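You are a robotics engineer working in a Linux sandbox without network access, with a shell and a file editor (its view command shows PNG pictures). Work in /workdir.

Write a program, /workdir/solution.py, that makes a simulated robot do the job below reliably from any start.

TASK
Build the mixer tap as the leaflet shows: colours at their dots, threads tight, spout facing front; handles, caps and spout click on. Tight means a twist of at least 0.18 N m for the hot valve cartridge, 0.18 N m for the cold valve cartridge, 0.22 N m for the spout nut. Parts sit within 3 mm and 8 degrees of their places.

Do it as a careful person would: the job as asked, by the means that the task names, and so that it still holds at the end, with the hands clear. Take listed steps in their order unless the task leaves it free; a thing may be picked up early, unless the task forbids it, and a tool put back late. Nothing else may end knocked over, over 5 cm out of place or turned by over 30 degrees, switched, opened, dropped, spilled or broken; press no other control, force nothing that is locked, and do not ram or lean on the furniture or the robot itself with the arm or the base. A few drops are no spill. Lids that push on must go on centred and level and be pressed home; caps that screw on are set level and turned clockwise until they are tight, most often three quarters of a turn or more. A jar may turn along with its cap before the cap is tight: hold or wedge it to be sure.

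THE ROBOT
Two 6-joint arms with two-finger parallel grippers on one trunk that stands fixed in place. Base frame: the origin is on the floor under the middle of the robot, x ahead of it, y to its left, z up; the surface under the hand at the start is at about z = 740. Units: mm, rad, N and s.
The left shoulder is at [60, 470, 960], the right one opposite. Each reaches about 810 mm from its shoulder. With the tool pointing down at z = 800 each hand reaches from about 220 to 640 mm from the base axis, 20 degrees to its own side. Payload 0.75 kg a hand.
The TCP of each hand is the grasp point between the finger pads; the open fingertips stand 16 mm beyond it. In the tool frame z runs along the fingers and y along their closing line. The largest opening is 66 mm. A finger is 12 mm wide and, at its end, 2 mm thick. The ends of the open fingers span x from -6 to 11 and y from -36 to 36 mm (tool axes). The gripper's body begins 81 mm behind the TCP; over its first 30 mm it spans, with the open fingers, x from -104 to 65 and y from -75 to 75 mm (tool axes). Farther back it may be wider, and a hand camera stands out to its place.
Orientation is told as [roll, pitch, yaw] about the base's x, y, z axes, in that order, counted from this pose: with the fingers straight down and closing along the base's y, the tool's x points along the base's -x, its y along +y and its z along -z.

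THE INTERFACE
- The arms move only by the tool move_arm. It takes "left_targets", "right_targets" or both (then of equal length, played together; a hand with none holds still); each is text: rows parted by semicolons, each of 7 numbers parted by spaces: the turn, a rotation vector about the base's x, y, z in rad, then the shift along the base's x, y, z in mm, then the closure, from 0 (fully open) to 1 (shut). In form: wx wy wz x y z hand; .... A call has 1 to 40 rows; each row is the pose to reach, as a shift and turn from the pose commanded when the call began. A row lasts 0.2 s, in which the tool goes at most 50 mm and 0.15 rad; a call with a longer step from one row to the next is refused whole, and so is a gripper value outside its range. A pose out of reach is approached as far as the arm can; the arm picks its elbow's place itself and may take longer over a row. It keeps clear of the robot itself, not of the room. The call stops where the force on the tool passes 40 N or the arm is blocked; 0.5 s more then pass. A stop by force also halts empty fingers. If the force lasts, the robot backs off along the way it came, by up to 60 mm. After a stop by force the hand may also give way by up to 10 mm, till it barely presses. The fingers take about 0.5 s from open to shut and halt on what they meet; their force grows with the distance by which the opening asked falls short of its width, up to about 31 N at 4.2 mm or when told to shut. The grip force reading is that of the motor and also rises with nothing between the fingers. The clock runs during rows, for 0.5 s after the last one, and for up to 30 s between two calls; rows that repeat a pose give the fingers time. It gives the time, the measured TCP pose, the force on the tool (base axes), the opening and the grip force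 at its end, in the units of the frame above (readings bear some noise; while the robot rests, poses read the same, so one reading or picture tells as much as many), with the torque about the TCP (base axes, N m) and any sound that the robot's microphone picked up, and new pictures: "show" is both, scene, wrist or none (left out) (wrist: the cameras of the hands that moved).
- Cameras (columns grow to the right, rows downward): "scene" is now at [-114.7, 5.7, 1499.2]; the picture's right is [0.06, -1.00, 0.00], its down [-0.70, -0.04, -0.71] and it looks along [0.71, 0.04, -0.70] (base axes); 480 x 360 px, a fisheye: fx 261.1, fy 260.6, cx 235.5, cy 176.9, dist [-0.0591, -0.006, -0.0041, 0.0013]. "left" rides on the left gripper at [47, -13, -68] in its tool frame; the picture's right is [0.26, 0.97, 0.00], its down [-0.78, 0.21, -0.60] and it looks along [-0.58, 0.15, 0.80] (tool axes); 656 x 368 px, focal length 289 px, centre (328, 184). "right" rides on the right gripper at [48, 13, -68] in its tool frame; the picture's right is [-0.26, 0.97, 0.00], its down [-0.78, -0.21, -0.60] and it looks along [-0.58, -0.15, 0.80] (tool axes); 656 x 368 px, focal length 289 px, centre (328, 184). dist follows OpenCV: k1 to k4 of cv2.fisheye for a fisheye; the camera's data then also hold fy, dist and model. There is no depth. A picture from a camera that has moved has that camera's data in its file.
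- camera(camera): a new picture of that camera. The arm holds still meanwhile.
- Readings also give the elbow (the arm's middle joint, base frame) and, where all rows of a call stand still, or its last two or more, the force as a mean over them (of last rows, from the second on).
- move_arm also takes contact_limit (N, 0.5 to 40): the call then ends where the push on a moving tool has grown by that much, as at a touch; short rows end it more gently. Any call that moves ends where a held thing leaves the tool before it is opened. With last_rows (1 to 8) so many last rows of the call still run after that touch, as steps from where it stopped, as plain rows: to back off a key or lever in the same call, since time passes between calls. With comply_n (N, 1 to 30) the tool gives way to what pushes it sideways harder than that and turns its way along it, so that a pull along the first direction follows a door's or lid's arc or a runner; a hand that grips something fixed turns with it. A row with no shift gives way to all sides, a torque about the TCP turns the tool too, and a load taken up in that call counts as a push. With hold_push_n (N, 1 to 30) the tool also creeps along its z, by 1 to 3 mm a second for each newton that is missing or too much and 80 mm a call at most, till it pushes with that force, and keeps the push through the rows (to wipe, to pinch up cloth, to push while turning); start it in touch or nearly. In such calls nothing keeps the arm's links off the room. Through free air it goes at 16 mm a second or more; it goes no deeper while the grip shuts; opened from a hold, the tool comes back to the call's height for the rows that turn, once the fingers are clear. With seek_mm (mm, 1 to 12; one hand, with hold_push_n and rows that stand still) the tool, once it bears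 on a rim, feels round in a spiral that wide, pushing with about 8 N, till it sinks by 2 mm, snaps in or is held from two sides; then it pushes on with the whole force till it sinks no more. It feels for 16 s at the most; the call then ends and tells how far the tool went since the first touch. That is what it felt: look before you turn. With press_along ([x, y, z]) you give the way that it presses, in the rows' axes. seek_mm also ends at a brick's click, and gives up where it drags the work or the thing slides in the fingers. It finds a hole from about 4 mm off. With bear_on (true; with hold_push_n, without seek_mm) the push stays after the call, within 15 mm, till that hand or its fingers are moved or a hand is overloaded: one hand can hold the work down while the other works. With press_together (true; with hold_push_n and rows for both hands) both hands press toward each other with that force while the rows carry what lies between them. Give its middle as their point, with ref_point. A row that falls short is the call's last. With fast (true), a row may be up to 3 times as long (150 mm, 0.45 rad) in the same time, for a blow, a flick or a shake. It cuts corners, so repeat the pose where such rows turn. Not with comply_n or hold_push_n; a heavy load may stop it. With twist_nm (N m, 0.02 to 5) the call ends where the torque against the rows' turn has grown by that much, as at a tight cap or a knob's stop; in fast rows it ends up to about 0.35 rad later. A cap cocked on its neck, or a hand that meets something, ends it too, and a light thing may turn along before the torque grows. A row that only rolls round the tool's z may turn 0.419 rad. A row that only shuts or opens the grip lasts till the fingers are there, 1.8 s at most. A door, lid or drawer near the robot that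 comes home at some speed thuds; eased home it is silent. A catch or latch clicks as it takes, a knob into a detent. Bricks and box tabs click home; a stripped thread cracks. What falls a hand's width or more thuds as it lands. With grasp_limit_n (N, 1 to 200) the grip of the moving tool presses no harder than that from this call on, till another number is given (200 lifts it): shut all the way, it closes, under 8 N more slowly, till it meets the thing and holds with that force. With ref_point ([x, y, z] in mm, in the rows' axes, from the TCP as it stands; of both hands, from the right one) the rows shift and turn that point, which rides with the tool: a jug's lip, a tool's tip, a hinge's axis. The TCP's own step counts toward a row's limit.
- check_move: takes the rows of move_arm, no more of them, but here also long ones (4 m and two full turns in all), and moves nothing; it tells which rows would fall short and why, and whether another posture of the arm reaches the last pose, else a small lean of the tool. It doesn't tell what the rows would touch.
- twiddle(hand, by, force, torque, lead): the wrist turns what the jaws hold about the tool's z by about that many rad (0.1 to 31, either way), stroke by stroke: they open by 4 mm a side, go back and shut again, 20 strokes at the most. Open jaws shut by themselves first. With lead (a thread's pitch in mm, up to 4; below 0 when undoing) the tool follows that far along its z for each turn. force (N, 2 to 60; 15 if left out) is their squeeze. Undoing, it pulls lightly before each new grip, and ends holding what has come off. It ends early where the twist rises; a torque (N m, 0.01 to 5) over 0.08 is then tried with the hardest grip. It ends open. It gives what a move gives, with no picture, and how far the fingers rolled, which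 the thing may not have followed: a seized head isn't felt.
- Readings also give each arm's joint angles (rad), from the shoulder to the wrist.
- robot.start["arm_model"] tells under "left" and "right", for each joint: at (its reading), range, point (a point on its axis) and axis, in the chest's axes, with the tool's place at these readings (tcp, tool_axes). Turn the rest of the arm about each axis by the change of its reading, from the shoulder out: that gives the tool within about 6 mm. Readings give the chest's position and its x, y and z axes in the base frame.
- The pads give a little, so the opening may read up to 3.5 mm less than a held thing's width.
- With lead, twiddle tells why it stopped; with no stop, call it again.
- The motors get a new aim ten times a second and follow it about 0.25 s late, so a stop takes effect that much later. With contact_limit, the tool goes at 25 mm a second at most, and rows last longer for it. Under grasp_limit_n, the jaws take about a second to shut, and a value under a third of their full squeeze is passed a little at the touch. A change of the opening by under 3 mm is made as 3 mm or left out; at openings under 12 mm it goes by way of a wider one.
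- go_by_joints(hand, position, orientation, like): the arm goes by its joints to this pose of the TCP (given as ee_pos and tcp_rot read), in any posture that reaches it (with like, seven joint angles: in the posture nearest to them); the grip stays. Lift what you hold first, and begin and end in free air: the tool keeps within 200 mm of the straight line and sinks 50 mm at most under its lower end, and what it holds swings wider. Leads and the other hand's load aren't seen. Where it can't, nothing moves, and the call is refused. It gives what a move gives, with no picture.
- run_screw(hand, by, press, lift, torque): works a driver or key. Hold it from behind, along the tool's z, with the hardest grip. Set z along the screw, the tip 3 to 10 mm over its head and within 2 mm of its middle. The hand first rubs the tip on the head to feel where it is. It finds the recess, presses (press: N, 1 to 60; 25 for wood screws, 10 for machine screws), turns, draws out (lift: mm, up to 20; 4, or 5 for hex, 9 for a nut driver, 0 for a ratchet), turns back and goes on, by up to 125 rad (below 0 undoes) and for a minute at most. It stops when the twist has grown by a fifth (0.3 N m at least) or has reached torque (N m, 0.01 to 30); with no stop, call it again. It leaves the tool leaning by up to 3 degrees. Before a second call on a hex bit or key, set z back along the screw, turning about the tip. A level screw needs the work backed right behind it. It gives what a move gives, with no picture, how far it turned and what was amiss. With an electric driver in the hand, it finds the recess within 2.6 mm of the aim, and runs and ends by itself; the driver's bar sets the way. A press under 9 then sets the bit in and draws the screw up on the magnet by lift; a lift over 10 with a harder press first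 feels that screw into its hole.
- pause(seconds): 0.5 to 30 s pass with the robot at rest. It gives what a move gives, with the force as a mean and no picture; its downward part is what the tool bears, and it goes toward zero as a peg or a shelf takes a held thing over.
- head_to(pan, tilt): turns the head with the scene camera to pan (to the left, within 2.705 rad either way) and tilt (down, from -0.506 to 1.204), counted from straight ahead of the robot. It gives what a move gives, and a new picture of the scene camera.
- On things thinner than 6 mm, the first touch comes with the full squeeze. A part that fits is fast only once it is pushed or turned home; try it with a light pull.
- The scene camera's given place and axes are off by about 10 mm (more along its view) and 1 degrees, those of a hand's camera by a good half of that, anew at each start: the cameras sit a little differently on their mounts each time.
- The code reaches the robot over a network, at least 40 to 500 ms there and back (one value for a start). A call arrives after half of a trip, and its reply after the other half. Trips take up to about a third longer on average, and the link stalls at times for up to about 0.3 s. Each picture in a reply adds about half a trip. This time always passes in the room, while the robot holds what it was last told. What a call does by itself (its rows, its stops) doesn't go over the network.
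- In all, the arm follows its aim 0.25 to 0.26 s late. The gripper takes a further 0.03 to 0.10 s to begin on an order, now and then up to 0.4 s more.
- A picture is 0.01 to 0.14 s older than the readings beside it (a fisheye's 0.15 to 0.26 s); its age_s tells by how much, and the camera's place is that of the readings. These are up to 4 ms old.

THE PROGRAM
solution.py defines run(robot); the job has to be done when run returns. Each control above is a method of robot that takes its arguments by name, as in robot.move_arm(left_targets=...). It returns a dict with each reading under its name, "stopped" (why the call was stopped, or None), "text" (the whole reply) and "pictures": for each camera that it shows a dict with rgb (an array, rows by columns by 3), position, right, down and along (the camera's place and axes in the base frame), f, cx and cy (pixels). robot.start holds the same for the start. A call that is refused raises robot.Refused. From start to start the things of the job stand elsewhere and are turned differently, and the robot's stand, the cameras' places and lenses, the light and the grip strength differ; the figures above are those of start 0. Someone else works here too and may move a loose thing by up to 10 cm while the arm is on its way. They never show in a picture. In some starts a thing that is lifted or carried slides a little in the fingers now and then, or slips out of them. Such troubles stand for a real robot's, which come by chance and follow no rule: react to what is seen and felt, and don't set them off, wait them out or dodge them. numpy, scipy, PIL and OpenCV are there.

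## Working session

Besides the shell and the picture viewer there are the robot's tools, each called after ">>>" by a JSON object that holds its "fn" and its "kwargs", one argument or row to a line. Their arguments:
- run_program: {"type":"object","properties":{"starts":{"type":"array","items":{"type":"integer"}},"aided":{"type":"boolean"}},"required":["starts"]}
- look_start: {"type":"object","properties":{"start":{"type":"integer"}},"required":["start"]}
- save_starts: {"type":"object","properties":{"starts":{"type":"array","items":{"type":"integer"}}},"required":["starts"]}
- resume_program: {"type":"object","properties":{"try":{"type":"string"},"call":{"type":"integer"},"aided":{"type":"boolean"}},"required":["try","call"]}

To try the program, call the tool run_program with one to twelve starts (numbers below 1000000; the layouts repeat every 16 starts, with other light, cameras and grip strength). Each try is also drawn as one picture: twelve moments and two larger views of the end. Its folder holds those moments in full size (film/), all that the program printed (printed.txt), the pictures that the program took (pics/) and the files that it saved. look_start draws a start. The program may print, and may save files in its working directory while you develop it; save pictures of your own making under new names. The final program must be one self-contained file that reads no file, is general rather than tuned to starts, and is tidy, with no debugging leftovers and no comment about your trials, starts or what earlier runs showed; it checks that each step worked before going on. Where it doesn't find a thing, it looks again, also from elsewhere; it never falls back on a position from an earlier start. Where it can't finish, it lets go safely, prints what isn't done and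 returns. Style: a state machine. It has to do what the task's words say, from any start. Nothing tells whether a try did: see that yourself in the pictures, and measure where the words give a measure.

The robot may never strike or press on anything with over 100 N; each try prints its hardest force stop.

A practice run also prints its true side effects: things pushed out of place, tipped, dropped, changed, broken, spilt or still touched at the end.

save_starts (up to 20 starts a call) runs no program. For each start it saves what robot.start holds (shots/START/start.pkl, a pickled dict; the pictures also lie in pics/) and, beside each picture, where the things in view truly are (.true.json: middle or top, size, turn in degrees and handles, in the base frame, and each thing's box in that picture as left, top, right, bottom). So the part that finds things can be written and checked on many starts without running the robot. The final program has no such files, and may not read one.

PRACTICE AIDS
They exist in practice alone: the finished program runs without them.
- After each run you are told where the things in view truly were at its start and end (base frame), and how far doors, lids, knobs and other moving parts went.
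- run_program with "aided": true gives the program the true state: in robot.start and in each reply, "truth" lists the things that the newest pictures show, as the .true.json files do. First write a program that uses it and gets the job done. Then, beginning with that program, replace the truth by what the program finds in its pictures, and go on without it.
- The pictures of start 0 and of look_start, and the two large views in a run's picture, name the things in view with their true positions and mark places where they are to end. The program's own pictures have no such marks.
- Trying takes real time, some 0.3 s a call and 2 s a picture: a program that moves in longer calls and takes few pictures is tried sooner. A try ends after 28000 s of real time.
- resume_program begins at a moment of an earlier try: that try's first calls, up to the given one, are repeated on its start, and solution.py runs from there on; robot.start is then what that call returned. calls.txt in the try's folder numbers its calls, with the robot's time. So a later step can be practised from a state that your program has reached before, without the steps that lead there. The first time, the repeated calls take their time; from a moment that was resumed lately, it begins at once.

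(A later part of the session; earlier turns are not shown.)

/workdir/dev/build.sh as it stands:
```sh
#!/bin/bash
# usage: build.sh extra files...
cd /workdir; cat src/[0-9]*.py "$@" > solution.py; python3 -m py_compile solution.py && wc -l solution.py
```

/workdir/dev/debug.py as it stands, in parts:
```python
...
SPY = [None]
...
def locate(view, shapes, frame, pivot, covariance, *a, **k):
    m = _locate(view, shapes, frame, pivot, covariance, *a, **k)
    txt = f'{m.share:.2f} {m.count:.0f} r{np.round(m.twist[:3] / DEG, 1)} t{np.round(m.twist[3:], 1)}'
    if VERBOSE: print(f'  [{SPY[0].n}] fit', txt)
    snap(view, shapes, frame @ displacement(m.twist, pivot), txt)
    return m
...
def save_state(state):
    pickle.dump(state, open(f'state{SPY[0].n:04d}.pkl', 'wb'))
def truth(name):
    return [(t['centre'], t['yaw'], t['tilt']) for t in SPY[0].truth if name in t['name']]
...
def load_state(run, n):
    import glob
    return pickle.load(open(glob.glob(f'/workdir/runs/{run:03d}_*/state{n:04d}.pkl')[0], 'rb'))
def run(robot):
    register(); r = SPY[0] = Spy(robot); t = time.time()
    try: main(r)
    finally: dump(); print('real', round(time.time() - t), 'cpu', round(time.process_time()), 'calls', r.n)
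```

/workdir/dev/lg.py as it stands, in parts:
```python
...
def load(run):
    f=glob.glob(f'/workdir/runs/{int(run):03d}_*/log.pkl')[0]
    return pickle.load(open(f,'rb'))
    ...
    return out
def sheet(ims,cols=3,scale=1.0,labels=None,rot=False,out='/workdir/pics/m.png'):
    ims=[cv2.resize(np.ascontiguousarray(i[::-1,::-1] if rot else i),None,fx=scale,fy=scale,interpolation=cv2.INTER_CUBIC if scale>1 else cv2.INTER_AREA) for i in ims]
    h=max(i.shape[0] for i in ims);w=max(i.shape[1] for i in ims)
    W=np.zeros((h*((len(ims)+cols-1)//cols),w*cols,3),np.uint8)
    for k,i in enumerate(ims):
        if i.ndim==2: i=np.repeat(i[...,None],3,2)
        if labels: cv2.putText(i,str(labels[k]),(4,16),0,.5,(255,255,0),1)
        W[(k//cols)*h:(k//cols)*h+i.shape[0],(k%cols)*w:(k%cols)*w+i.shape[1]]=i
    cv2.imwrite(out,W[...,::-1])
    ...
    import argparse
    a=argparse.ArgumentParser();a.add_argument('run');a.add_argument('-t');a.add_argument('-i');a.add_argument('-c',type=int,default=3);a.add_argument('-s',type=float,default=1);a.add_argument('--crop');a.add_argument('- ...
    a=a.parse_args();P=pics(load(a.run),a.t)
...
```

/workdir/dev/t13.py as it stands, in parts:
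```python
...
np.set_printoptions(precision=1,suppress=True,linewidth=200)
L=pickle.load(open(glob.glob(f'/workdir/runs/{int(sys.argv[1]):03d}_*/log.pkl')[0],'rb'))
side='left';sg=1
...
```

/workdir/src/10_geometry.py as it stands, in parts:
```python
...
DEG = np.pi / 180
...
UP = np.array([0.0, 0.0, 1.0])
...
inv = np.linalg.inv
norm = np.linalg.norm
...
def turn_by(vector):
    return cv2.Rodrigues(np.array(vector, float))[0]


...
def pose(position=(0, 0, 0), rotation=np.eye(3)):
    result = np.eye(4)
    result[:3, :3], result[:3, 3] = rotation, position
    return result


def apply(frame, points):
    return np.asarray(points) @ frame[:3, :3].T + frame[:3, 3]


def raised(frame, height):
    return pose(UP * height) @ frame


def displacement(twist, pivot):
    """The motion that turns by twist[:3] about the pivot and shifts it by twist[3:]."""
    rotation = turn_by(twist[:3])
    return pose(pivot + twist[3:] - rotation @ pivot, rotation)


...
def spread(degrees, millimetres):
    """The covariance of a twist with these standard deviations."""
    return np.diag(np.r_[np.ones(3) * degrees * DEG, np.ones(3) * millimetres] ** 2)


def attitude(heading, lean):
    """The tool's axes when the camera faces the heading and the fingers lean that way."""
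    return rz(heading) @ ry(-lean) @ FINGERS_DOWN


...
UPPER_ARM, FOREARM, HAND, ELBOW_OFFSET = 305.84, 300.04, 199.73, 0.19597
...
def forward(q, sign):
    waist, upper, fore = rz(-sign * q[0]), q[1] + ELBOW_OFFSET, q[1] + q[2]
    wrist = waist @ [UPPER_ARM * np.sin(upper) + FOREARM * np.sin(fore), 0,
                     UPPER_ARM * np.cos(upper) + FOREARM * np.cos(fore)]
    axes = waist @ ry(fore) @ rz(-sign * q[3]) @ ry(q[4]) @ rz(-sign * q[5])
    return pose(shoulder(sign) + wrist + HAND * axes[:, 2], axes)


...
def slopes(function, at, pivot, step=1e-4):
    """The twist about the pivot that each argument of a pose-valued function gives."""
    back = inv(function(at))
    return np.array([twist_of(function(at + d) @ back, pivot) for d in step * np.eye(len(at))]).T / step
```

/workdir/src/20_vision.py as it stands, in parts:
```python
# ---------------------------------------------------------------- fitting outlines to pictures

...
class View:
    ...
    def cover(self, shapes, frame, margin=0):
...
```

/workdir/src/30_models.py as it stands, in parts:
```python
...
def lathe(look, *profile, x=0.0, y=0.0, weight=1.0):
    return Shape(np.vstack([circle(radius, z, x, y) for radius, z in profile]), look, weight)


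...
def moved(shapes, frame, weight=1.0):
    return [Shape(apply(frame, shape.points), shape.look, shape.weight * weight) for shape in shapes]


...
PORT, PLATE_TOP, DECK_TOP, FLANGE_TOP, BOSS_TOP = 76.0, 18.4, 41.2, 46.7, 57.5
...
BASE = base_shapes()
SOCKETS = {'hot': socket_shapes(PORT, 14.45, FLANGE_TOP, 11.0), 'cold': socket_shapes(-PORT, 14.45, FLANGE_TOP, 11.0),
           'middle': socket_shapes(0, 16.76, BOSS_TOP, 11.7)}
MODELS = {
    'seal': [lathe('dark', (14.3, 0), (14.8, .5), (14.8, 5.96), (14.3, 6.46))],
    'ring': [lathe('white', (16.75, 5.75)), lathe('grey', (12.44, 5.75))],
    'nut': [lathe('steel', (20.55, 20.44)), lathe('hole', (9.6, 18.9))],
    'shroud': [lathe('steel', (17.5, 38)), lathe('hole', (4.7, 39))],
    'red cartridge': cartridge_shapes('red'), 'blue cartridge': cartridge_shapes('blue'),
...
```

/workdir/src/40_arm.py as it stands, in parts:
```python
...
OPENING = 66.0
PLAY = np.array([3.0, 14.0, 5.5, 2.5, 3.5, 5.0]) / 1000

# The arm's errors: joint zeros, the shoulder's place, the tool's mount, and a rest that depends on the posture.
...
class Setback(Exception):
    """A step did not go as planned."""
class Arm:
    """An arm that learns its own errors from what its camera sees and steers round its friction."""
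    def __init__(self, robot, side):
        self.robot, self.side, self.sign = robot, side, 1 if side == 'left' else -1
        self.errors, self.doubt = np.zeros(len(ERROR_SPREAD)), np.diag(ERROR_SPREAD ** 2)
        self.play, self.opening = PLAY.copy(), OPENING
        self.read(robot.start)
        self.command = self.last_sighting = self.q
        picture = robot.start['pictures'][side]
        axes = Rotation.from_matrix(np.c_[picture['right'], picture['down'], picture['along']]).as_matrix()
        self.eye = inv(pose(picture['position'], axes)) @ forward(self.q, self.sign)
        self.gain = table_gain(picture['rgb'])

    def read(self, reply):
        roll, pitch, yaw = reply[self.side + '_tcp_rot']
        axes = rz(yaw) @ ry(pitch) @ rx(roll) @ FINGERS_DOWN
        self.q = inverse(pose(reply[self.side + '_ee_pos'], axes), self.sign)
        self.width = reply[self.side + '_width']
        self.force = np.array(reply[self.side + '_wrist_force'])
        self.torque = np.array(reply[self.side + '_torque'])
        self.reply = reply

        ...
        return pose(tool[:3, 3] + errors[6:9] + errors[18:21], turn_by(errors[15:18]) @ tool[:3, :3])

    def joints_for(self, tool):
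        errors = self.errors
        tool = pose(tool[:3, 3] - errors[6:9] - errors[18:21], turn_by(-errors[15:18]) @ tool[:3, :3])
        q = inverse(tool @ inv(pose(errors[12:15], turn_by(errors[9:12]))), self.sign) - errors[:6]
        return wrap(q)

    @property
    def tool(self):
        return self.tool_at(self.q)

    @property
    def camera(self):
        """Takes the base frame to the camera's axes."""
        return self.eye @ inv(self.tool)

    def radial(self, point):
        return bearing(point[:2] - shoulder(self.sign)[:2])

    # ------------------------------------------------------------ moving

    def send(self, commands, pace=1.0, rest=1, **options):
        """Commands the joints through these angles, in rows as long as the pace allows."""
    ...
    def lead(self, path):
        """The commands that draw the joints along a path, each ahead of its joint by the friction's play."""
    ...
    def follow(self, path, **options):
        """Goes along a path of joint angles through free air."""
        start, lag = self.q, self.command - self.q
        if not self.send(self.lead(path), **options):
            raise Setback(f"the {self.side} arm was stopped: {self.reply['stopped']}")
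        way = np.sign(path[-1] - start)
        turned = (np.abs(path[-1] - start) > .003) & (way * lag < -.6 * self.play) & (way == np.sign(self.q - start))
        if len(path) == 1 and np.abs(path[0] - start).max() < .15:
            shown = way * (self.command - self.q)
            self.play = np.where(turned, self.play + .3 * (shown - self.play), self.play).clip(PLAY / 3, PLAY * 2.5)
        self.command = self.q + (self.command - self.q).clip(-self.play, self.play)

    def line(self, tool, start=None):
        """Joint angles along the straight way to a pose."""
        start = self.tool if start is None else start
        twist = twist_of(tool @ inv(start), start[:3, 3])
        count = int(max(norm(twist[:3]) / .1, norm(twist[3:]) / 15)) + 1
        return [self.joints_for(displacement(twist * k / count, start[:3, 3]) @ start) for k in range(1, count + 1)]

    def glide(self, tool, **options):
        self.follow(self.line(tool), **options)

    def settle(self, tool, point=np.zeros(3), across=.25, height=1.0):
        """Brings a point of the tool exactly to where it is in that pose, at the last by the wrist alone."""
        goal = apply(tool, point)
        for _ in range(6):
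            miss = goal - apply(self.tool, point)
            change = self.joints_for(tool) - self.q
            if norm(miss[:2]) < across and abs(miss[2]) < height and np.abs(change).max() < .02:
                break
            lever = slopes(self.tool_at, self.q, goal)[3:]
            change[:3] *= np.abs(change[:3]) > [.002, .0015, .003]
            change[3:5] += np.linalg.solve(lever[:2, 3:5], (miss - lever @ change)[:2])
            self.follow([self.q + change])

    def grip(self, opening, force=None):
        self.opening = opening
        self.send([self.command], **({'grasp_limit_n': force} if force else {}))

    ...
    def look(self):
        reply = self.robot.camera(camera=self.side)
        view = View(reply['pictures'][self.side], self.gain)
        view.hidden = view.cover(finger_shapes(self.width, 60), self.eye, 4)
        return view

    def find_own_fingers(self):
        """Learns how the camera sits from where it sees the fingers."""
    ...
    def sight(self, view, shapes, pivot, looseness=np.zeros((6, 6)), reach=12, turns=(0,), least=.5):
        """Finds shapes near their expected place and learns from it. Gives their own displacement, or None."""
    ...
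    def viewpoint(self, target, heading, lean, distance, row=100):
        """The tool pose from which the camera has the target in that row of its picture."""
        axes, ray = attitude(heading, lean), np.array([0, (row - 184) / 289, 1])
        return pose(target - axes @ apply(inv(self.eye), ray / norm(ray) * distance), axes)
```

```bash
cd /workdir; python3 - <<'E'
import pickle,glob,numpy as np
np.set_printoptions(precision=1,suppress=True,linewidth=200)
O=[pickle.load(open(f,'rb')) for f in sorted(glob.glob('runs/01[01]_*/out.pkl'))]
for a,b in zip(*O):
    print(a[0],*[str(np.round((o[1]-o[2])*1e3).astype(int))+(str(np.array(o[3])-oo[0][3]) if a[0]!='step' else '') for o,oo in zip((a,b),O)])
E
```

```text
zero [ 0 -4 -1 -1 -1 -4][0. 0. 0.] [-1 -2 -1 -1 -3 -8][0. 0. 0.]
zero [ 0 -6 -1  0 -3 -8][-0.1  0.2 -1.1] [ -1  -4  -3   4  -1 -10][ 0.3  0.5 -0.5]
zero [ 0 -8 -1 -1 -3  1][-0.2  0.2 -1.3] [-1 -4 -3  2 -1 -6][ 0.1  0.4 -0.8]
zero [ 0 -8 -1 -3 -3 -1][-0.8  0.1 -1.6] [-1 -4 -3 -1 -1 -1][-0.1  0.6 -1.2]
zero [ 0 -8 -3 -1 -3 -1][-0.8  0.4 -1.8] [-1 -4 -4 -1 -1 -1][-0.2  0.6 -1.5]
ramp [ 0 -8 -3 -4 -4 -6][-1.1  0.2 -2.1] [-1 -4 -4 -2 -2 -1][-0.4  0.6 -1.7]
ramp [ 0 -8 -3 -6 -3  4][-1.1 -0.1 -2.4] [ 0 -4 -4 -3 -3 -3][-0.6  0.5 -1.9]
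ramp [ 0 -8 -3 -2 -4 -3][-0.9  0.3 -2.5] [ 0 -6 -4  0 -3 -3][ 0.   0.3 -1.8]
ramp [ 0 -8 -3 -3 -4 -6][-0.8  0.  -2.6] [ 0 -6 -6 -1  3 -1][-0.1  0.  -3. ]
ramp [ 0 -8 -3 -5 -3  8][-0.8 -0.8 -2.5] [ 0 -6 -6 -2  1 -1][-0.5  0.  -3.2]
ramp [ 0 -9 -3 -2 -4  3][-0.6 -0.6 -2.6] [ 0 -6 -6 -1  0 -4][-0.4 -0.1 -3.2]
ramp [ 0 -9 -3 -1 -3 -3][-0.4 -0.7 -2.6] [ 0 -6 -6 -1 -1 -4][-0.4 -0.1 -3.3]
ramp [ 0 -9 -3  0  3 -3][ 0.8 -1.1 -2.5] [ 0 -8 -6  0 -1 -8][-0.4 -0.1 -3.4]
ramp [ 2 -9 -4 -1  2 -3][ 0.3 -1.2 -2.9] [ 0 -8 -6 -5 -2  6][-0.6 -0.5 -3.5]
ramp [ 2 -9 -4 -5  1  1][ 0.  -0.9 -3.2] [ 0 -8 -6 -2 -3 -1][ 0.  -0.4 -3.4]
ramp [ 2 -9 -4 -8  3 11][ 0.1 -1.7 -3.2] [ 0 -8 -6 -3 -2 -1][ 0.1 -1.  -3. ]
ramp [ 2 -9 -6 -3  2  3][ 0.2 -1.1 -3.5] [ 0 -8 -6 -2  2  1][ 0.8 -1.1 -3.1]
ramp [ 4 -9 -6 -4  3  4][ 0.  -1.1 -3.7] [ 2 -8 -6 -1  2 -3][ 0.8 -0.8 -3.2]
ramp [ 4 -9 -6 -2  4 -3][ 0.4 -0.7 -3.7] [ 2 -8 -6 -2 -3 -3][ 0.2 -0.3 -3.5]
ramp [ 2 -9 -6 -3  4  1][ 0.2 -0.7 -3.8] [ 2 -8 -6 -5  0  6][ 0.1 -0.6 -3.6]
ramp [  2 -11  -6  -4   5   1][ 0.3 -0.3 -4.1] [ 2 -9 -6 -4  1  4][ 0.4 -0.4 -3.6]
ramp [  2 -11  -6  -3  -7   1][-1.7  1.1 -4.6] [ 2 -9 -6 -5  0  3][ 0.2 -0.1 -3.8]
ramp [  2 -11  -6  -2  -4  -1][-1.2  1.  -4.4] [ 2 -9 -6 -4 -2  3][-0.4  0.4 -3.9]
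ramp [  2 -11  -6   0  -3   1][-0.7  1.3 -4.3] [ 2 -9 -6 -3  1  4][-0.2  0.7 -4. ]
ramp [  2 -11  -6  -1  -4  -4][-0.9  1.5 -4.4] [  0  -9  -6   4   2 -10][ 0.2  1.2 -4.1]
ramp [  2 -11  -6   0  -3  -6][-0.9  1.5 -4.5] [ 0 -9 -6  0 -6 -4][-1.4  1.8 -4.5]
ramp [  2 -11  -6  -1  -2  -6][-1.1  1.6 -4.5] [ 0 -9 -6 -1 -5  1][-1.4  1.6 -4.5]
ramp [  0 -11  -4   1  -2 -11][-1.2  1.8 -4.5] [ 0 -9 -6 -2 -4 -4][-1.4  1.7 -4.6]
ramp [  0 -11  -4  -1  -8  -1][-2.7  2.3 -4.9] [ 0 -9 -6 -3 -3 -1][-1.4  1.7 -4.6]
ramp [ -1 -11  -4   3  -6 -15][-2.2  2.2 -4.7] [ 0 -9 -6  1  0 -8][-0.9  2.3 -4.7]
ramp [ -1 -11  -4   0  -5  -4][-2.3  2.1 -4.8] [  0  -9  -6   2   1 -10][-0.8  2.5 -4.7]
ramp [ -1 -11  -4   1  -4 -10][-2.2  2.3 -4.9] [ 0 -9 -6  1  2 -8][-0.9  2.5 -4.8]
ramp [ -1 -11  -4   0  -4  -6][-2.4  2.4 -5. ] [  0 -11  -6   2  -3  -8][-1.5  2.9 -5.1]
ramp [ -1 -11  -4   3  -5 -10][-2.4  2.5 -5.1] [  0 -11  -6   1  -4   1][-1.6  2.7 -5.1]
ramp [ -1 -11  -4   4  -1  -8][-1.4  1.7 -5.2] [  0 -11  -6   0  -5  -6][-1.6  2.4 -5.1]
ramp [ -1 -13  -4  -2  -2  -1][-2.3  1.  -5.1] [  0 -11  -6   1  -6  -3][-1.5  2.4 -5.1]
ramp [ -1 -13  -6   0  -1  -3][-1.9  1.  -5.2] [  0 -11  -4  -5  -7   3][-1.9  1.5 -5.4]
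ramp [ -1 -13  -6   3  -2 -11][-1.6  1.2 -5.2] [  0 -11  -4  -2  -2   3][-0.8  1.1 -4.7]
ramp [ -1 -13  -6   2  -3 -10][-1.8  1.1 -5.2] [  0 -11  -4   1  -2  -4][-0.7  1.3 -4.8]
ramp [ -1 -13  -4   2  -3  -4][-1.9  0.6 -5. ] [  0 -11  -4   2  -3  -4][-0.6  1.3 -4.8]
ramp [ -1 -13  -4   1  -2  -4][-1.5  0.1 -4.9] [  0 -11  -4  -1  -4  -4][-0.9  0.9 -4.9]
ramp [  0 -13  -4   0  -3  -1][-1.1  0.4 -4.8] [  0 -11  -4  -2  -5   1][-1.   0.7 -4.9]
ramp [  0 -13  -4   1  -4  -4][-0.9  0.5 -4.8] [  0 -11  -4  -1  -7  -4][-0.9  0.6 -4.8]
ramp [  0 -13  -6   0   4   1][-0.1 -0.6 -4.8] [  0 -13  -3  -1  -8   1][-0.8  0.2 -5. ]
ramp [  0 -13  -6   0  -1  -8][-0.9 -0.3 -5.1] [  0 -13  -3   5  -2 -11][ 0.6  0.1 -4.5]
step [ 3 -3 -9  3 -2 -6] [ -2   1  -9   3  -2 -15]
step [  3 -32   3  -1   5  -1] [ -2 -26   1  -1   2  -6]
step [-2 -3 -9  3 -1 -6] [ 5 -3 -9 -6 -1  5]
step [  1 -23   1  -1   2  -8] [  5 -30   1  -3   5   1]
step [  1  -1 -15  -2   2   1] [  4   0 -15   1  -2  -6]
step [  0 -39   2  -1   2  -3] [  0 -39   2  -3   4  -3]
step [ 8 -7 -8 -4 -2 10] [  3  -5 -10   1  -3  -8]
step [ -1 -39   2  -1   4   1] [  0 -37  -2  -3   6   1]
step [-1  0  1  0 -1  0] [  3  -7 -12   3  -2   1]
step [ -4 -32  10  -1   0 -15] [ -1 -48  -6  -3   6  -1]
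step [ 13  31  -3  10 -17  24] [  5  -5 -16   1   2   5]
step [ -4 -26   3  -1   4  -8] [ -3 -50  -2  -1   6  -5]
step [  4   7 -14   3  11  -6] [  5  -8 -10  -1   3  -1]
step [ -2 -43   9  -6   5   2] [  2 -53  -4  -6   3   8]
step [  7   7 -12  -4   8  -1] [  4 -10  -8  -4  -4   3]
step [  0 -39   3  -3  12  -5] [  0 -53  -7  -3  -4   2]
step [ -3   7   0  -5 -18   8] [  1  -6 -12  -7   1   1]
step [ -6 -35  16  -1 -11   4] [  1 -45  -2   3   3 -10]
step [ -1   8  -7   7 -13  -6] [  4  -6 -12  -5   3   3]
step [ -8 -33  14  -6 -12   2] [ -1 -47  -2   5   5 -10]
```

```bash
cd /workdir; python3 - <<'E'
s=open('src/40_arm.py').read()
s=s.replace("PLAY = np.array([3.0, 14.0, 5.5, 2.5, 3.5, 5.0]) / 1000\n","STIFFNESS = np.array([45.0, 265.0, 227.0, 10.0, 37.0, 10.0]) * 1000\n")
s=s.replace("        self.play, self.opening = PLAY.copy(), OPENING\n","        self.opening = OPENING\n")
a=s.index("    def read(self, reply):");b=s.index("        self.width = reply")
s=s[:a]+'''    def read(self, reply):
        """Takes in a reply. The joint readings are coarse, so the tool's position refines them."""
        q, position = np.delete(reply[self.side + '_joint angles'], 2), np.array(reply[self.side + '_ee_pos'])
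        lever = slopes(lambda angles: forward(angles, self.sign), q, position)[3:]
        miss = position - forward(q, self.sign)[:3, 3]
        self.q = q + lever.T @ np.linalg.solve(lever @ lever.T + 200 ** 2 * np.eye(3), miss)
'''+s[b:]
s=s.replace('''    def radial(self, point):''','''    @property
    def play(self):
        """How far a joint's command runs ahead before friction lets the joint follow."""
        stretch = UPPER_ARM * np.sin(self.q[1] + ELBOW_OFFSET) + FOREARM * np.sin(self.q[1] + self.q[2])
        return np.array([2.0, 6 + .027 * stretch, 6, 1.5, 2.5, 0]) / 1000

    def radial(self, point):''')
a=s.index("        start, lag = self.q, self.command - self.q");b=s.index("    def line(")
s=s[:a]+'''        if not self.send(self.lead(path), **options):
            raise Setback(f"the {self.side} arm was stopped: {self.reply['stopped']}")
        self.command = self.q + (self.command - self.q).clip(-self.play, self.play)

'''+s[b:]
s=s.replace("across=.25, height=1.0","across=.5, height=1.5")
s=s.replace("for _ in range(6):\n            miss","for _ in range(5):\n            miss")
s=s.replace("change[:3] *= np.abs(change[:3]) > [.002, .0015, .003]","change[:3] *= np.abs(change[:3]) > [.003, height / 500, .005]\n            change[3:] *= np.abs(change[3:]) > .012")
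open('src/40_arm.py','w').write(s)
E
cat > dev/xlib.py <<'E'
def body_shapes(B): return moved(BASE + SOCKETS['hot'] + SOCKETS['cold'] + SOCKETS['middle'], B)
def calibrate(A, B):
    A.follow([A.joints_for(pose([280, 400 * A.sign, 900], attitude(0, -15 * DEG)))])
    print('fingers', A.find_own_fingers(), inv(A.eye)[:3, 3])
    c = B[:3, 3] + 30 * UP
    for k, (dh, lean, dist) in enumerate([(0, 0, 280), (50, 10, 220), (-40, 10, 220), (0, 25, 180)]):
        if A.sign < 0: lean += 25; dh *= .5; dist += 40
        A.follow([A.joints_for(A.viewpoint(c, A.radial(c) + dh * DEG, lean * DEG, dist, 130))])
        A.sight(A.look(), body_shapes(B), c, reach=60 if k == 0 else 16, turns=np.arange(-9, 10, 3) * DEG if k == 0 else (0,))
    print(A.errors[:6] / DEG, A.errors[6:9])
def pad_point(lean, d):
    """tool point in the middle of the pad, d above its lowest corner; and that corner's depth"""
    xs, zs = np.meshgrid(np.arange(-16, 17, .25), np.arange(-24, 16.1, .25))
    ok = (xs > -1.5 - .349 * (16 - zs)) & (xs < 8.4 + .2025 * (16 - zs))
    P = np.c_[xs[ok], 0 * xs[ok], zs[ok]]; h = (P @ attitude(0, lean).T)[:, 2]
    return P[np.abs(h - h.min() - d) < .2].mean(0)
def grasp_pose(T, heading, lean, low, mid):
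    Rr = attitude(heading, lean)
    return pose(apply(T, [0, 0, mid]) - Rr @ pad_point(lean, mid - low), Rr)
def hop(A, T, z=870):
    a = raised(A.tool, max(0, z - A.tool[2, 3])); b = raised(T, max(0, z - T[2, 3]))
    A.follow(A.line(a) + A.line(T, b))
def see_part(A, kind, T, loose=4, reach=24):
    D = A.sight(A.look(), moved(MODELS[kind], T), T[:3, 3] + 5 * UP, spread([.01, .01, 20 if 'handle' in kind else .01], [loose, loose, .3]), reach)
    if D is None: print('NOT SEEN', kind); return T
    T = D @ T; print(kind, 'at', T[:3, 3]); return T
def in_hand(A, kind, H, v=None):
    v = v or A.look(); sh = moved(MODELS[kind], H); c = H[:3, 3] + 0
    m = locate(v, sh, A.eye, c, spread([1.5, 5, 1.5], [2, .5, 2]), 8)
    return displacement(m.twist, c) @ H, v
def see_body(A, B, kind=None, H=None):
    v = A.look()
    if kind:
        H, _ = in_hand(A, kind, H, v); v.hidden = v.hidden | v.cover(moved([SOLID[kind]], H), A.eye, 4)
    A.sight(v, body_shapes(B), apply(B, [0, 0, 40]), reach=0)
    return H
SOLID = {'seal': lathe('x', (15, 0), (15, 6.5)), 'ring': lathe('x', (17, 0), (17, 6)), 'nut': lathe('x', (22, 0), (22, 21)), 'shroud': lathe('x', (22, 0), (18, 39))}
for c in 'red', 'blue':
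    SOLID[c + ' cartridge'] = lathe('x', (8.5, 0), (13.3, 16), (13.3, 32), (3.5, 62)); SOLID[c + ' cap'] = lathe('x', (9.5, 0), (9.5, 11)); SOLID[c + ' handle'] = lathe('x', (11, 0), (28, 14), (28, 22), (4, 29))
def level(T):
    """T with its z made upright by the least turn"""
    z = T[:3, 2]; ax = np.cross(z, UP); s = norm(ax)
    return pose(T[:3, 3], turn_by(ax / max(s, 1e-9) * np.arctan2(s, z[2])) @ T[:3, :3])
def seat_pose(A, H, target, heading, lean):
    """tool pose that puts the held part upright at target"""
    T = pose([0, 0, 0], attitude(heading, lean)) @ H
    return pose(target, level(T)[:3, :3]) @ inv(H)
def tilt(T): return np.degrees(np.arccos(np.clip(T[2, 2], -1, 1)))
def report(A, H, target, tag=''):
    P = A.tool @ H; print(f'  [{SPY[0].n}] {tag} off', P[:3, 3] - target, 'tilt', round(tilt(P), 1), 'lag', np.round((A.command - A.q) * 1e3), 'F', A.force, A.torque, 'w', A.width)
def push(A, F, point, **kw):
    J = slopes(A.tool_at, A.q, point); return A.send([A.command + J[3:].T @ F / STIFFNESS], **kw)
def resume(r, run, n):
    S = load_state(run, n); r.n = n
    for A in S['L'], S['R']: A.robot = r; A.read(r.start) if A.side + '_ee_pos' in r.start else None
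    return S
E
cat > dev/e3.py <<'E'
def main(r):
    L, R = Arm(r, 'left'), Arm(r, 'right'); B = pose([490, 150, 740.])
    R.follow([R.joints_for(pose([250, -430, 950], attitude(0, 0)))])
    calibrate(L, B); S = dict(L=L, R=R, B=B); save_state(S)
    for xy, y, lean, force in (((309, 134), PORT, 0, 6), ((604, 140), -PORT, 20 * DEG, 12)):
        T = pose([*xy, 740.]); h = L.radial(xy)
        hop(L, raised(grasp_pose(T, h, lean, 1.2, 4), 45)); T = see_part(L, 'seal', T)
        G = grasp_pose(T, h, lean, 1.2, 4); L.opening = 44; L.glide(raised(G, 14)); L.settle(raised(G, 12)); T = see_part(L, 'seal', T, 1, 0)
        G = grasp_pose(T, h, lean, 1.2, 4); L.glide(G, pace=.2); L.settle(G, height=.7); print('grasp miss', L.tool[:3, 3] - G[:3, 3], L.force)
        L.grip(0, force); print('width', L.width, L.reply['left_gripper_force']); L.send([L.command], rest=3); print('width', L.width)
        H = inv(L.tool) @ T; H[1, 3] = 0
        L.glide(raised(L.tool, 30), pace=.4); H, _ = in_hand(L, 'seal', H); print('width', L.width, truth('seal'))
        tg = apply(B, [0, y, FLANGE_TOP]); h = L.radial(tg)
        hop(L, raised(seat_pose(L, H, tg, h, lean), 25), 830); H = see_body(L, B, 'seal', H)
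        P = seat_pose(L, H, tg, h, lean); L.glide(raised(P, 9), pace=.3); L.settle(raised(P, 7), H[:3, 3]); H = see_body(L, B, 'seal', H)
        P = seat_pose(L, H, tg, h, lean); L.settle(raised(P, 6), H[:3, 3]); report(L, H, tg, 'hover'); save_state(S)
        for z in (3, 1, -1, -3):
            c = L.lead([L.joints_for(raised(P, z))]) if z == 3 else [L.command + L.joints_for(raised(P, z)) - L.joints_for(raised(P, z + 2))]
            L.send(c); report(L, H, tg, f'z{z}')
        H = see_body(L, B, 'seal', H); report(L, H, tg, 'seen')
        L.grip(40); report(L, H, tg, 'open'); L.glide(raised(L.tool, 30), pace=.3); L.grip(66); see_body(L, B); print(truth('seal'))
    save_state(S)
E
dev/build.sh dev/debug.py dev/xlib.py dev/e3.py
```

```text
748 solution.py
```

>>> {"fn": "run_program", "kwargs": {
  "starts": [4],
  "aided": true
}}

```text
start 4: the program ran to its end; ended at 107 s after 94 calls; force stops 0; side effects: none; picture: runs/011_start4/film.png
truly, at the start (base frame, mm): valve seal middle [309.0, 134.0, 743.0], turned 67.0 degrees; chrome shroud middle [427.0, 458.0, 759.0], turned 64.0 degrees; valve seal middle [604.0, 140.0, 743.0], turned -167.0 degrees; chrome shroud middle [441.0, -91.0, 759.0], turned 30.0 degrees; nylon gland ring middle [432.0, 334.0, 743.0], turned -37.0 degrees; spout nut middle [353.0, 205.0, 750.0], turned -152.0 degrees; swan neck spout middle [539.0, -160.0, 835.0], turned -90.0 degrees; hot valve cartridge middle [406.0, 89.0, 753.0], turned 13.0 degrees; cold valve cartridge middle [610.0, 436.0, 753.0], turned 131.0 degrees; hot cross handle middle [316.0, 438.0, 755.0], turned 5.0 degrees; cold cross handle middle [574.0, -44.0, 755.0], turned 0.0 degrees; hot index cap middle [373.0, 299.0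, 746.0], turned -135.0 degrees; cold index cap middle [369.0, 101.0, 746.0], turned 8.0 degrees
truly, at the end (base frame, mm): chrome shroud middle [427.0, 458.0, 759.0], turned 64.0 degrees; valve seal middle [492.0, 73.0, 792.0], turned -177.0 degrees; chrome shroud middle [441.0, -91.0, 759.0], turned 30.0 degrees; spout nut middle [353.0, 205.0, 750.0], turned -152.0 degrees; swan neck spout middle [539.0, -160.0, 835.0], turned -90.0 degrees; hot valve cartridge middle [406.0, 89.0, 753.0], turned 13.0 degrees; hot cross handle middle [316.0, 438.0, 755.0], turned 5.0 degrees; cold cross handle middle [574.0, -44.0, 755.0], turned 0.0 degrees; leaflet middle [759.0, 165.0, 873.0], turned -88.0 degrees
2.5 -0.5  7.2] [0.04 0.09 0.01] w 15.8
  [45] z1 off [-2.27  1.22 -0.2 ] tilt 0.1 lag [-1. 25. -9. -4.  6.  0.] F [ 0.1 -0.3  7.1] [0.06 0.18 0.  ] w 15.8
  [46] z-1 off [-2.2   1.23 -0.27] tilt 0.1 lag [-0. 28. -8. -3.  2.  0.] F [-2.7  0.8  8. ] [ 0.11  0.15 -0.06] w 15.8
  [47] z-3 off [-2.1   1.16 -0.42] tilt 0.1 lag [-1. 32. -7. -3. -1.  0.] F [-7.9  2.9  7.6] [0.06 0.12 0.02] w 15.8
  [48] fit 0.60 28 r[ 0.1  3.2 -0.1] t[-2.3 -0.2  1.1]
  [48] fit 0.90 297 r[ 0. -0. -0.] t[ 0.1 -0.1 -0.2]
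  [48] seen off [-0.48 -0.01 -1.62] tilt 3.2 lag [-1. 32. -7. -3. -1.  0.] F [-7.9  2.9  7.6] [0.06 0.12 0.02] w 15.8
  [49] open off [-1.05  1.26 -8.19] tilt 3.7 lag [-0. 18. -6. -0.  3.  0.] F [-3.2  1.5  0.8] [ 0.07  0.09 -0.02] w 39.8
  [52] fit 0.88 348 r[ 0. -0. -0.] t[-0.   0.1  0.2]
[([490.0, 226.0, 790.0], 92.0, 0), ([604.0, 140.0, 743.0], -167.0, 0)]
  [54] fit 1.00 66 r[-0. -0. -0.] t[ 0.2 -0.7 -0. ]
seal at [604.16 139.28 740.  ]
  [61] fit 1.00 73 r[-0. -0.  0.] t[-0.7  0.  -0. ]
seal at [603.67 139.32 740.  ]
grasp miss [-1.68  0.28 -1.77] [10.3 -6.2 -3.1]
width 13.9 12.0
width 13.7
  [71] fit 0.26 10 r[ 0.1 -0.2 -0. ] t[-0.6 -0.  -0.4]
width 13.7 [([602.0, 139.0, 773.0], -166.0, 0)]
  [73] fit 0.31 12 r[ 0.1  0.1 -0.1] t[-0.1  0.1  0.1]
  [73] fit 0.95 215 r[-0.   0.1 -0.1] t[ 0.5 -0.3 -0. ]
  [80] fit 0.53 24 r[-0.1 -4.4  0. ] t[ 2.6 -0.1  1.2]
  [80] fit 0.93 225 r[-0.1  0.   0. ] t[-0.2 -0.  -0.1]
  [85] hover off [-0.46  0.66  3.81] tilt 0.2 lag [-1. 18. -0. -1.  0.  0.] F [-1.7  1.9  2.1] [-0.07 -0.02  0.03] w 13.7
  [86] z3 off [-0.05  0.64  3.46] tilt 0.1 lag [ 3. 22. -7. -4. -2.  2.] F [-6.4  6.2  0.3] [-0.12 -0.08  0.  ] w 13.7
  [87] z1 off [-0.45  0.67  2.1 ] tilt 0.2 lag [ 3. 22. -5. -4. -7. -0.] F [-3.5  4.1  1.3] [0.02 0.11 0.02] w 13.7
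  [88] z-1 off [-0.24  0.36  1.56] tilt 0.2 lag [ 3. 24. -4. -4. -9. -0.] F [-4.8  4.6  3.6] [ 0.06  0.14 -0.04] w 13.7
  [89] z-3 off [-0.01  0.29  1.68] tilt 0.2 lag [  3.  27.  -2.  -4. -13.  -0.] F [-7.6  6.2  5. ] [ 0.07  0.13 -0.01] w 13.7
  [90] fit 0.57 28 r[-0.4 -4.1  0.1] t[ 0.4 -0.4  0.2]
  [90] fit 0.88 210 r[ 0.1  0.  -0. ] t[-0. -0.  0.]
  [90] seen off [-0.48  0.26  1.43] tilt 4.0 lag [  3.  27.  -2.  -4. -13.  -0.] F [-7.6  6.2  5. ] [ 0.07  0.13 -0.01] w 13.7
  [91] open off [ 0.22 -0.13 -1.86] tilt 4.1 lag [ 3. 20. -0. -4. -6. -0.] F [-3.5  2.6  1.8] [ 0.14  0.06 -0.02] w 39.6
  [94] fit 0.85 318 r[ 0.  -0.2  0. ] t[0.3 0.2 0.3]
[([492.0, 73.0, 792.0], -177.0, 8)]
real 71 cpu 3 calls 94
```

```bash
cd /workdir; cat > dev/sh.py <<'E'
import sys,glob,cv2,numpy as np,argparse
a=argparse.ArgumentParser();a.add_argument('run');a.add_argument('ns',nargs='*');a.add_argument('-c',type=int,default=3);a.add_argument('-s',type=float,default=.5);a.add_argument('--crop');a.add_argument('--raw',action='store_true');a.add_argument('-g',type=float,default=1);a.add_argument('--last',type=int)
a=a.parse_args();d=glob.glob('/workdir/runs/'+(f'{int(a.run):03d}_*' if a.run.isdigit() else a.run))[0]
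def want(n): return not a.ns or any((int(s.split('-')[0])<=n<=int(s.split('-')[-1])) if '_' not in s else False for s in a.ns)
ims=[]
if a.raw:
    import pickle
    for e in pickle.load(open(d+'/log.pkl','rb')):
        if want(e['n']):
            for c,p in (e['d'].get('pictures') or {}).items():
                im=p['rgb'][...,::-1] if c=='scene' else p['rgb'][::-1,::-1,::-1]
                ims.append((f"{e['n']}",cv2.resize(np.ascontiguousarray(im),None,fx=2,fy=2,interpolation=cv2.INTER_CUBIC)))
else:
    for f in sorted(glob.glob(d+'/o*.jpg')):
        k=f.split('/')[-1][1:-4]
        if want(int(k.split('_')[0])) or k.lstrip('0') in a.ns: ims.append((k if a.crop else '',cv2.imread(f)))
if a.last: ims=ims[-a.last:]
x0,y0,x1,y1=map(int,a.crop.split(',')) if a.crop else (0,0,9999,9999)
out=[]
for k,i in ims:
    i=cv2.resize((255*(i[y0:y1,x0:x1]/255)**a.g).astype(np.uint8),None,fx=a.s,fy=a.s,interpolation=cv2.INTER_AREA if a.s<1 else cv2.INTER_CUBIC);cv2.putText(i,k,(3,14),0,.5,(0,255,255),1);out.append(i)
h=max(i.shape[0] for i in out);w=max(i.shape[1] for i in out);W=np.zeros((h*((len(out)+a.c-1)//a.c),w*a.c,3),np.uint8)
for k,i in enumerate(out): W[k//a.c*h:k//a.c*h+i.shape[0],k%a.c*w:k%a.c*w+i.shape[1]]=i
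cv2.imwrite('/workdir/pics/m.png',W);print(len(out),W.shape)
E
cat runs/011_start4/printed.txt | sed 's/  */ /g' | cut -c1-190
```

```text
fingers True [ 43. -15.58 -58.81]
 [5] fit 1.00 439 r[-2.7 0.7 6. ] t[-1.7 -2.9 3.1]
 [7] fit 0.98 411 r[-0.1 0. -0.2] t[-0.3 -0.3 -0.2]
 [9] fit 0.98 441 r[ 0.1 0.3 -0. ] t[-0.7 0.4 0. ]
 [11] fit 0.99 431 r[-0.1 -0.1 0. ] t[-0.5 -0.3 -0.2]
[ 0.57 0.21 -0.16 -2.54 1.09 -4.85] [ 2.2 -3.39 -1.52]
 [13] fit 1.00 56 r[-0. 0. -0.] t[ 0.1 -0.1 -0. ]
seal at [309.08 133.93 739.99]
 [20] fit 1.00 73 r[-0. -0. 0.] t[-0.4 -0.1 0.1]
seal at [308.78 133.83 740.05]
grasp miss [-0.81 1.45 -0.52] [ 0.9 -1.1 -3. ]
width 15.6 5.0
width 15.8
 [30] fit 0.20 9 r[ 0. -0.2 -0. ] t[ 0.3 -0. 0.1]
width 15.8 [([308.0, 134.0, 775.0], 68.0, 0)]
 [32] fit 0.22 10 r[-0. 0.1 0.1] t[ 0.3 0. -0.5]
 [32] fit 0.89 339 r[-0.1 0.3 -0. ] t[-0.3 0.4 -0.3]
 [39] fit 0.64 32 r[-0.4 -4.5 0. ] t[ 1.8 -0.8 2.7]
 [39] fit 0.89 274 r[-0. 0. -0.] t[-0. -0.1 -0.1]
 [43] hover off [ 0.19 -0.22 4.69] tilt 0.1 lag [ -1. -20. -3. -2. 2. 0.] F [ 2.6 -2.1 -2.2] [0.08 0.04 0. ] w 15.8
 [44] z3 off [-2.27 1.22 -0.2 ] tilt 0.1 lag [ -1. 22. -10. -4. 10. 0.] F [ 2.5 -0.5 7.2] [0.04 0.09 0.01] w 15.8
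 [45] z1 off [-2.27 1.22 -0.2 ] tilt 0.1 lag [-1. 25. -9. -4. 6. 0.] F [ 0.1 -0.3 7.1] [0.06 0.18 0. ] w 15.8
 [46] z-1 off [-2.2 1.23 -0.27] tilt 0.1 lag [-0. 28. -8. -3. 2. 0.] F [-2.7 0.8 8. ] [ 0.11 0.15 -0.06] w 15.8
 [47] z-3 off [-2.1 1.16 -0.42] tilt 0.1 lag [-1. 32. -7. -3. -1. 0.] F [-7.9 2.9 7.6] [0.06 0.12 0.02] w 15.8
 [48] fit 0.60 28 r[ 0.1 3.2 -0.1] t[-2.3 -0.2 1.1]
 [48] fit 0.90 297 r[ 0. -0. -0.] t[ 0.1 -0.1 -0.2]
 [48] seen off [-0.48 -0.01 -1.62] tilt 3.2 lag [-1. 32. -7. -3. -1. 0.] F [-7.9 2.9 7.6] [0.06 0.12 0.02] w 15.8
 [49] open off [-1.05 1.26 -8.19] tilt 3.7 lag [-0. 18. -6. -0. 3. 0.] F [-3.2 1.5 0.8] [ 0.07 0.09 -0.02] w 39.8
 [52] fit 0.88 348 r[ 0. -0. -0.] t[-0. 0.1 0.2]
[([490.0, 226.0, 790.0], 92.0, 0), ([604.0, 140.0, 743.0], -167.0, 0)]
 [54] fit 1.00 66 r[-0. -0. -0.] t[ 0.2 -0.7 -0. ]
seal at [604.16 139.28 740. ]
 [61] fit 1.00 73 r[-0. -0. 0.] t[-0.7 0. -0. ]
seal at [603.67 139.32 740. ]
grasp miss [-1.68 0.28 -1.77] [10.3 -6.2 -3.1]
width 13.9 12.0
width 13.7
 [71] fit 0.26 10 r[ 0.1 -0.2 -0. ] t[-0.6 -0. -0.4]
width 13.7 [([602.0, 139.0, 773.0], -166.0, 0)]
 [73] fit 0.31 12 r[ 0.1 0.1 -0.1] t[-0.1 0.1 0.1]
 [73] fit 0.95 215 r[-0. 0.1 -0.1] t[ 0.5 -0.3 -0. ]
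 [80] fit 0.53 24 r[-0.1 -4.4 0. ] t[ 2.6 -0.1 1.2]
 [80] fit 0.93 225 r[-0.1 0. 0. ] t[-0.2 -0. -0.1]
 [85] hover off [-0.46 0.66 3.81] tilt 0.2 lag [-1. 18. -0. -1. 0. 0.] F [-1.7 1.9 2.1] [-0.07 -0.02 0.03] w 13.7
 [86] z3 off [-0.05 0.64 3.46] tilt 0.1 lag [ 3. 22. -7. -4. -2. 2.] F [-6.4 6.2 0.3] [-0.12 -0.08 0. ] w 13.7
 [87] z1 off [-0.45 0.67 2.1 ] tilt 0.2 lag [ 3. 22. -5. -4. -7. -0.] F [-3.5 4.1 1.3] [0.02 0.11 0.02] w 13.7
 [88] z-1 off [-0.24 0.36 1.56] tilt 0.2 lag [ 3. 24. -4. -4. -9. -0.] F [-4.8 4.6 3.6] [ 0.06 0.14 -0.04] w 13.7
 [89] z-3 off [-0.01 0.29 1.68] tilt 0.2 lag [ 3. 27. -2. -4. -13. -0.] F [-7.6 6.2 5. ] [ 0.07 0.13 -0.01] w 13.7
 [90] fit 0.57 28 r[-0.4 -4.1 0.1] t[ 0.4 -0.4 0.2]
 [90] fit 0.88 210 r[ 0.1 0. -0. ] t[-0. -0. 0.]
 [90] seen off [-0.48 0.26 1.43] tilt 4.0 lag [ 3. 27. -2. -4. -13. -0.] F [-7.6 6.2 5. ] [ 0.07 0.13 -0.01] w 13.7
 [91] open off [ 0.22 -0.13 -1.86] tilt 4.1 lag [ 3. 20. -0. -4. -6. -0.] F [-3.5 2.6 1.8] [ 0.14 0.06 -0.02] w 39.6
 [94] fit 0.85 318 r[ 0. -0.2 0. ] t[0.3 0.2 0.3]
[([492.0, 73.0, 792.0], -177.0, 8)]
real 71 cpu 3 calls 94
```

```bash
cd /workdir; python3 dev/sh.py 11 20 30 39 48 52 71 80 90 94 --raw --crop 330,200,1000,700 -s 0.9 -g 0.7
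```

```text
9 (1350, 1809, 3)
```

View /workdir/pics/m.png

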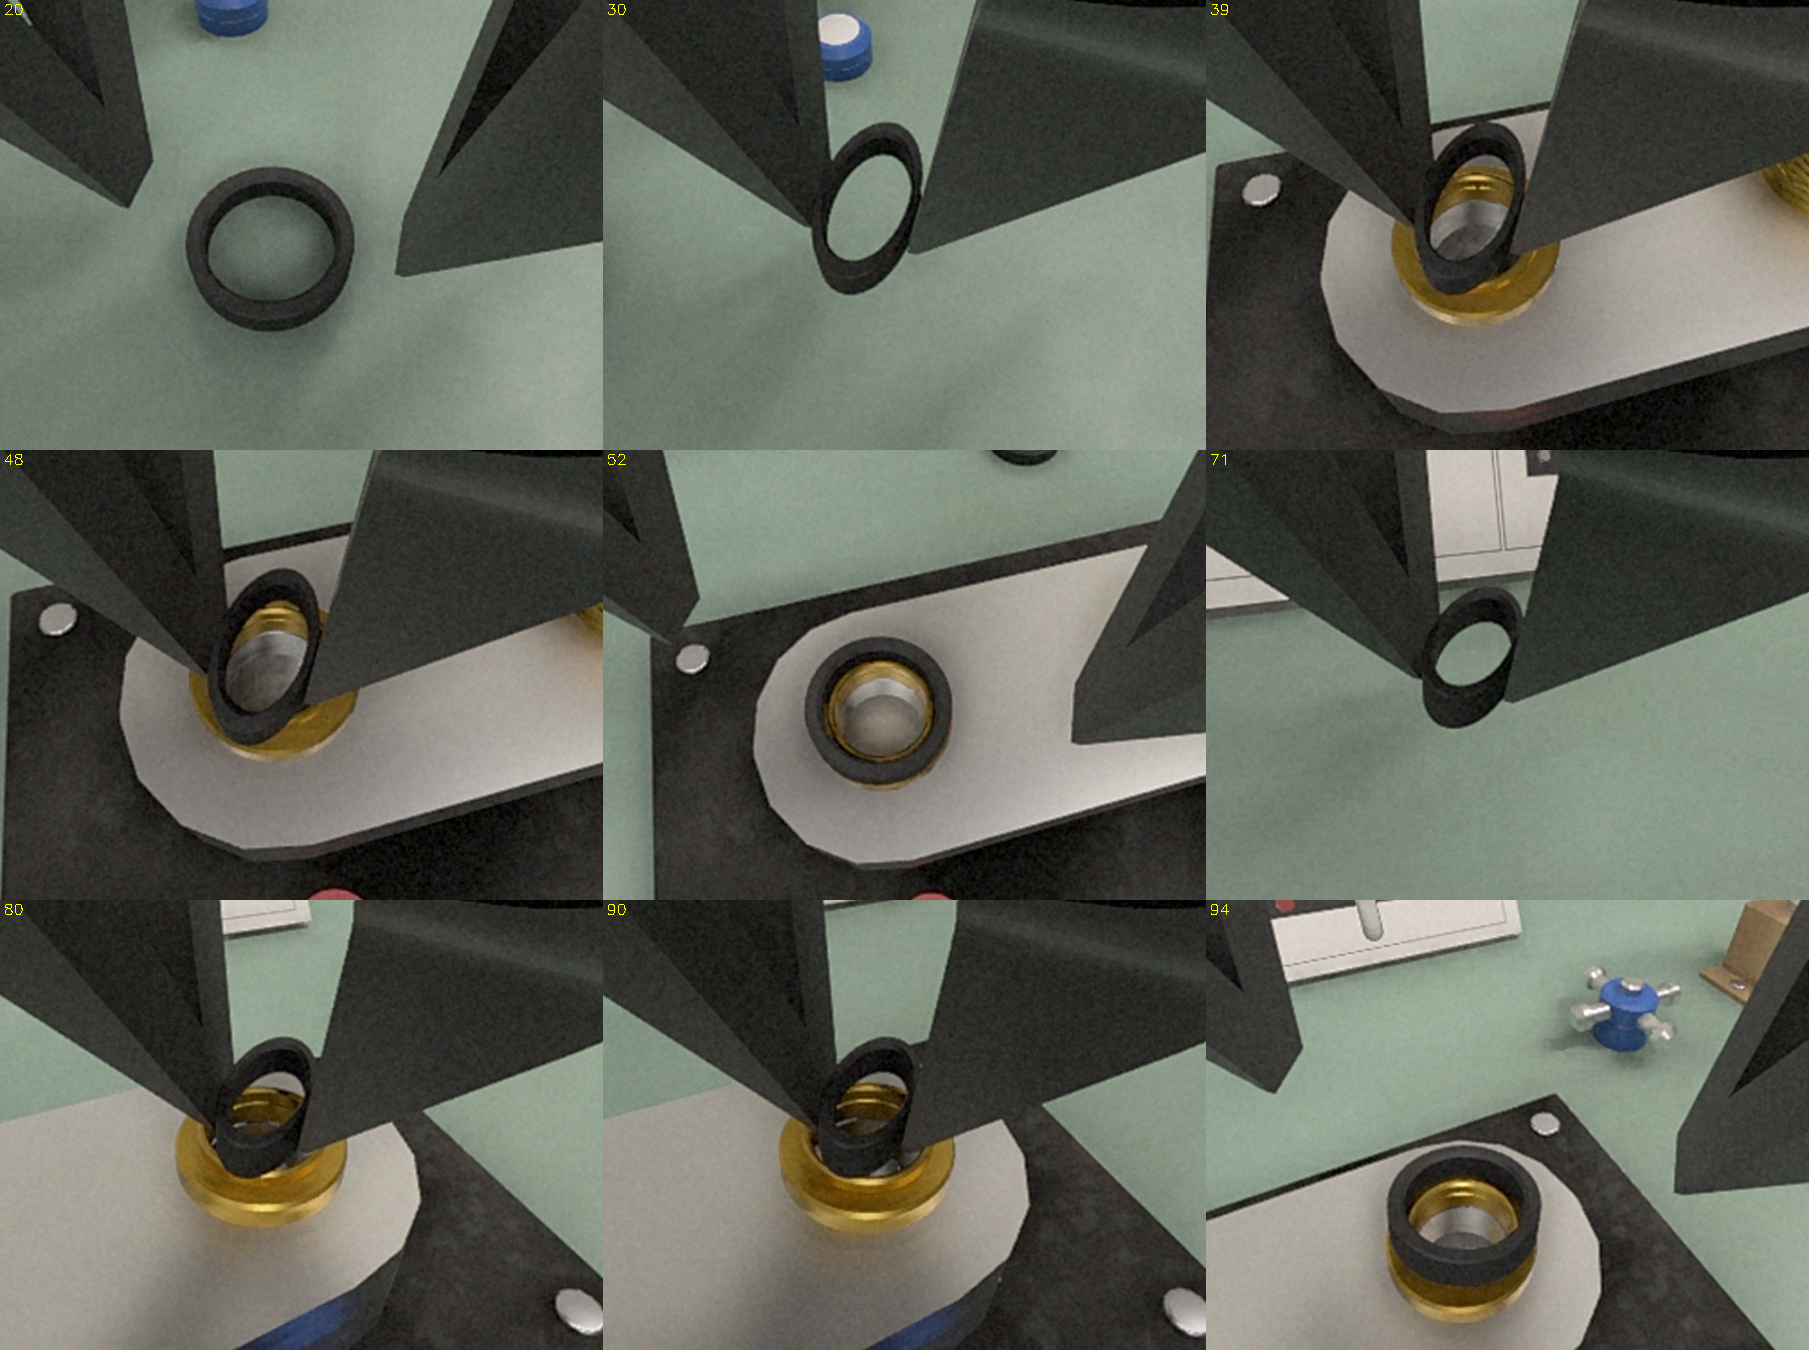

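```bash
cd /workdir; python3 dev/lg.py 4 -i 20,21,22,23,24,25,32,33,34,38,39,26 -c 4 -s 2.6 --crop 240,25,420,195 -r -g 0.8
```

```text
(no output)
```

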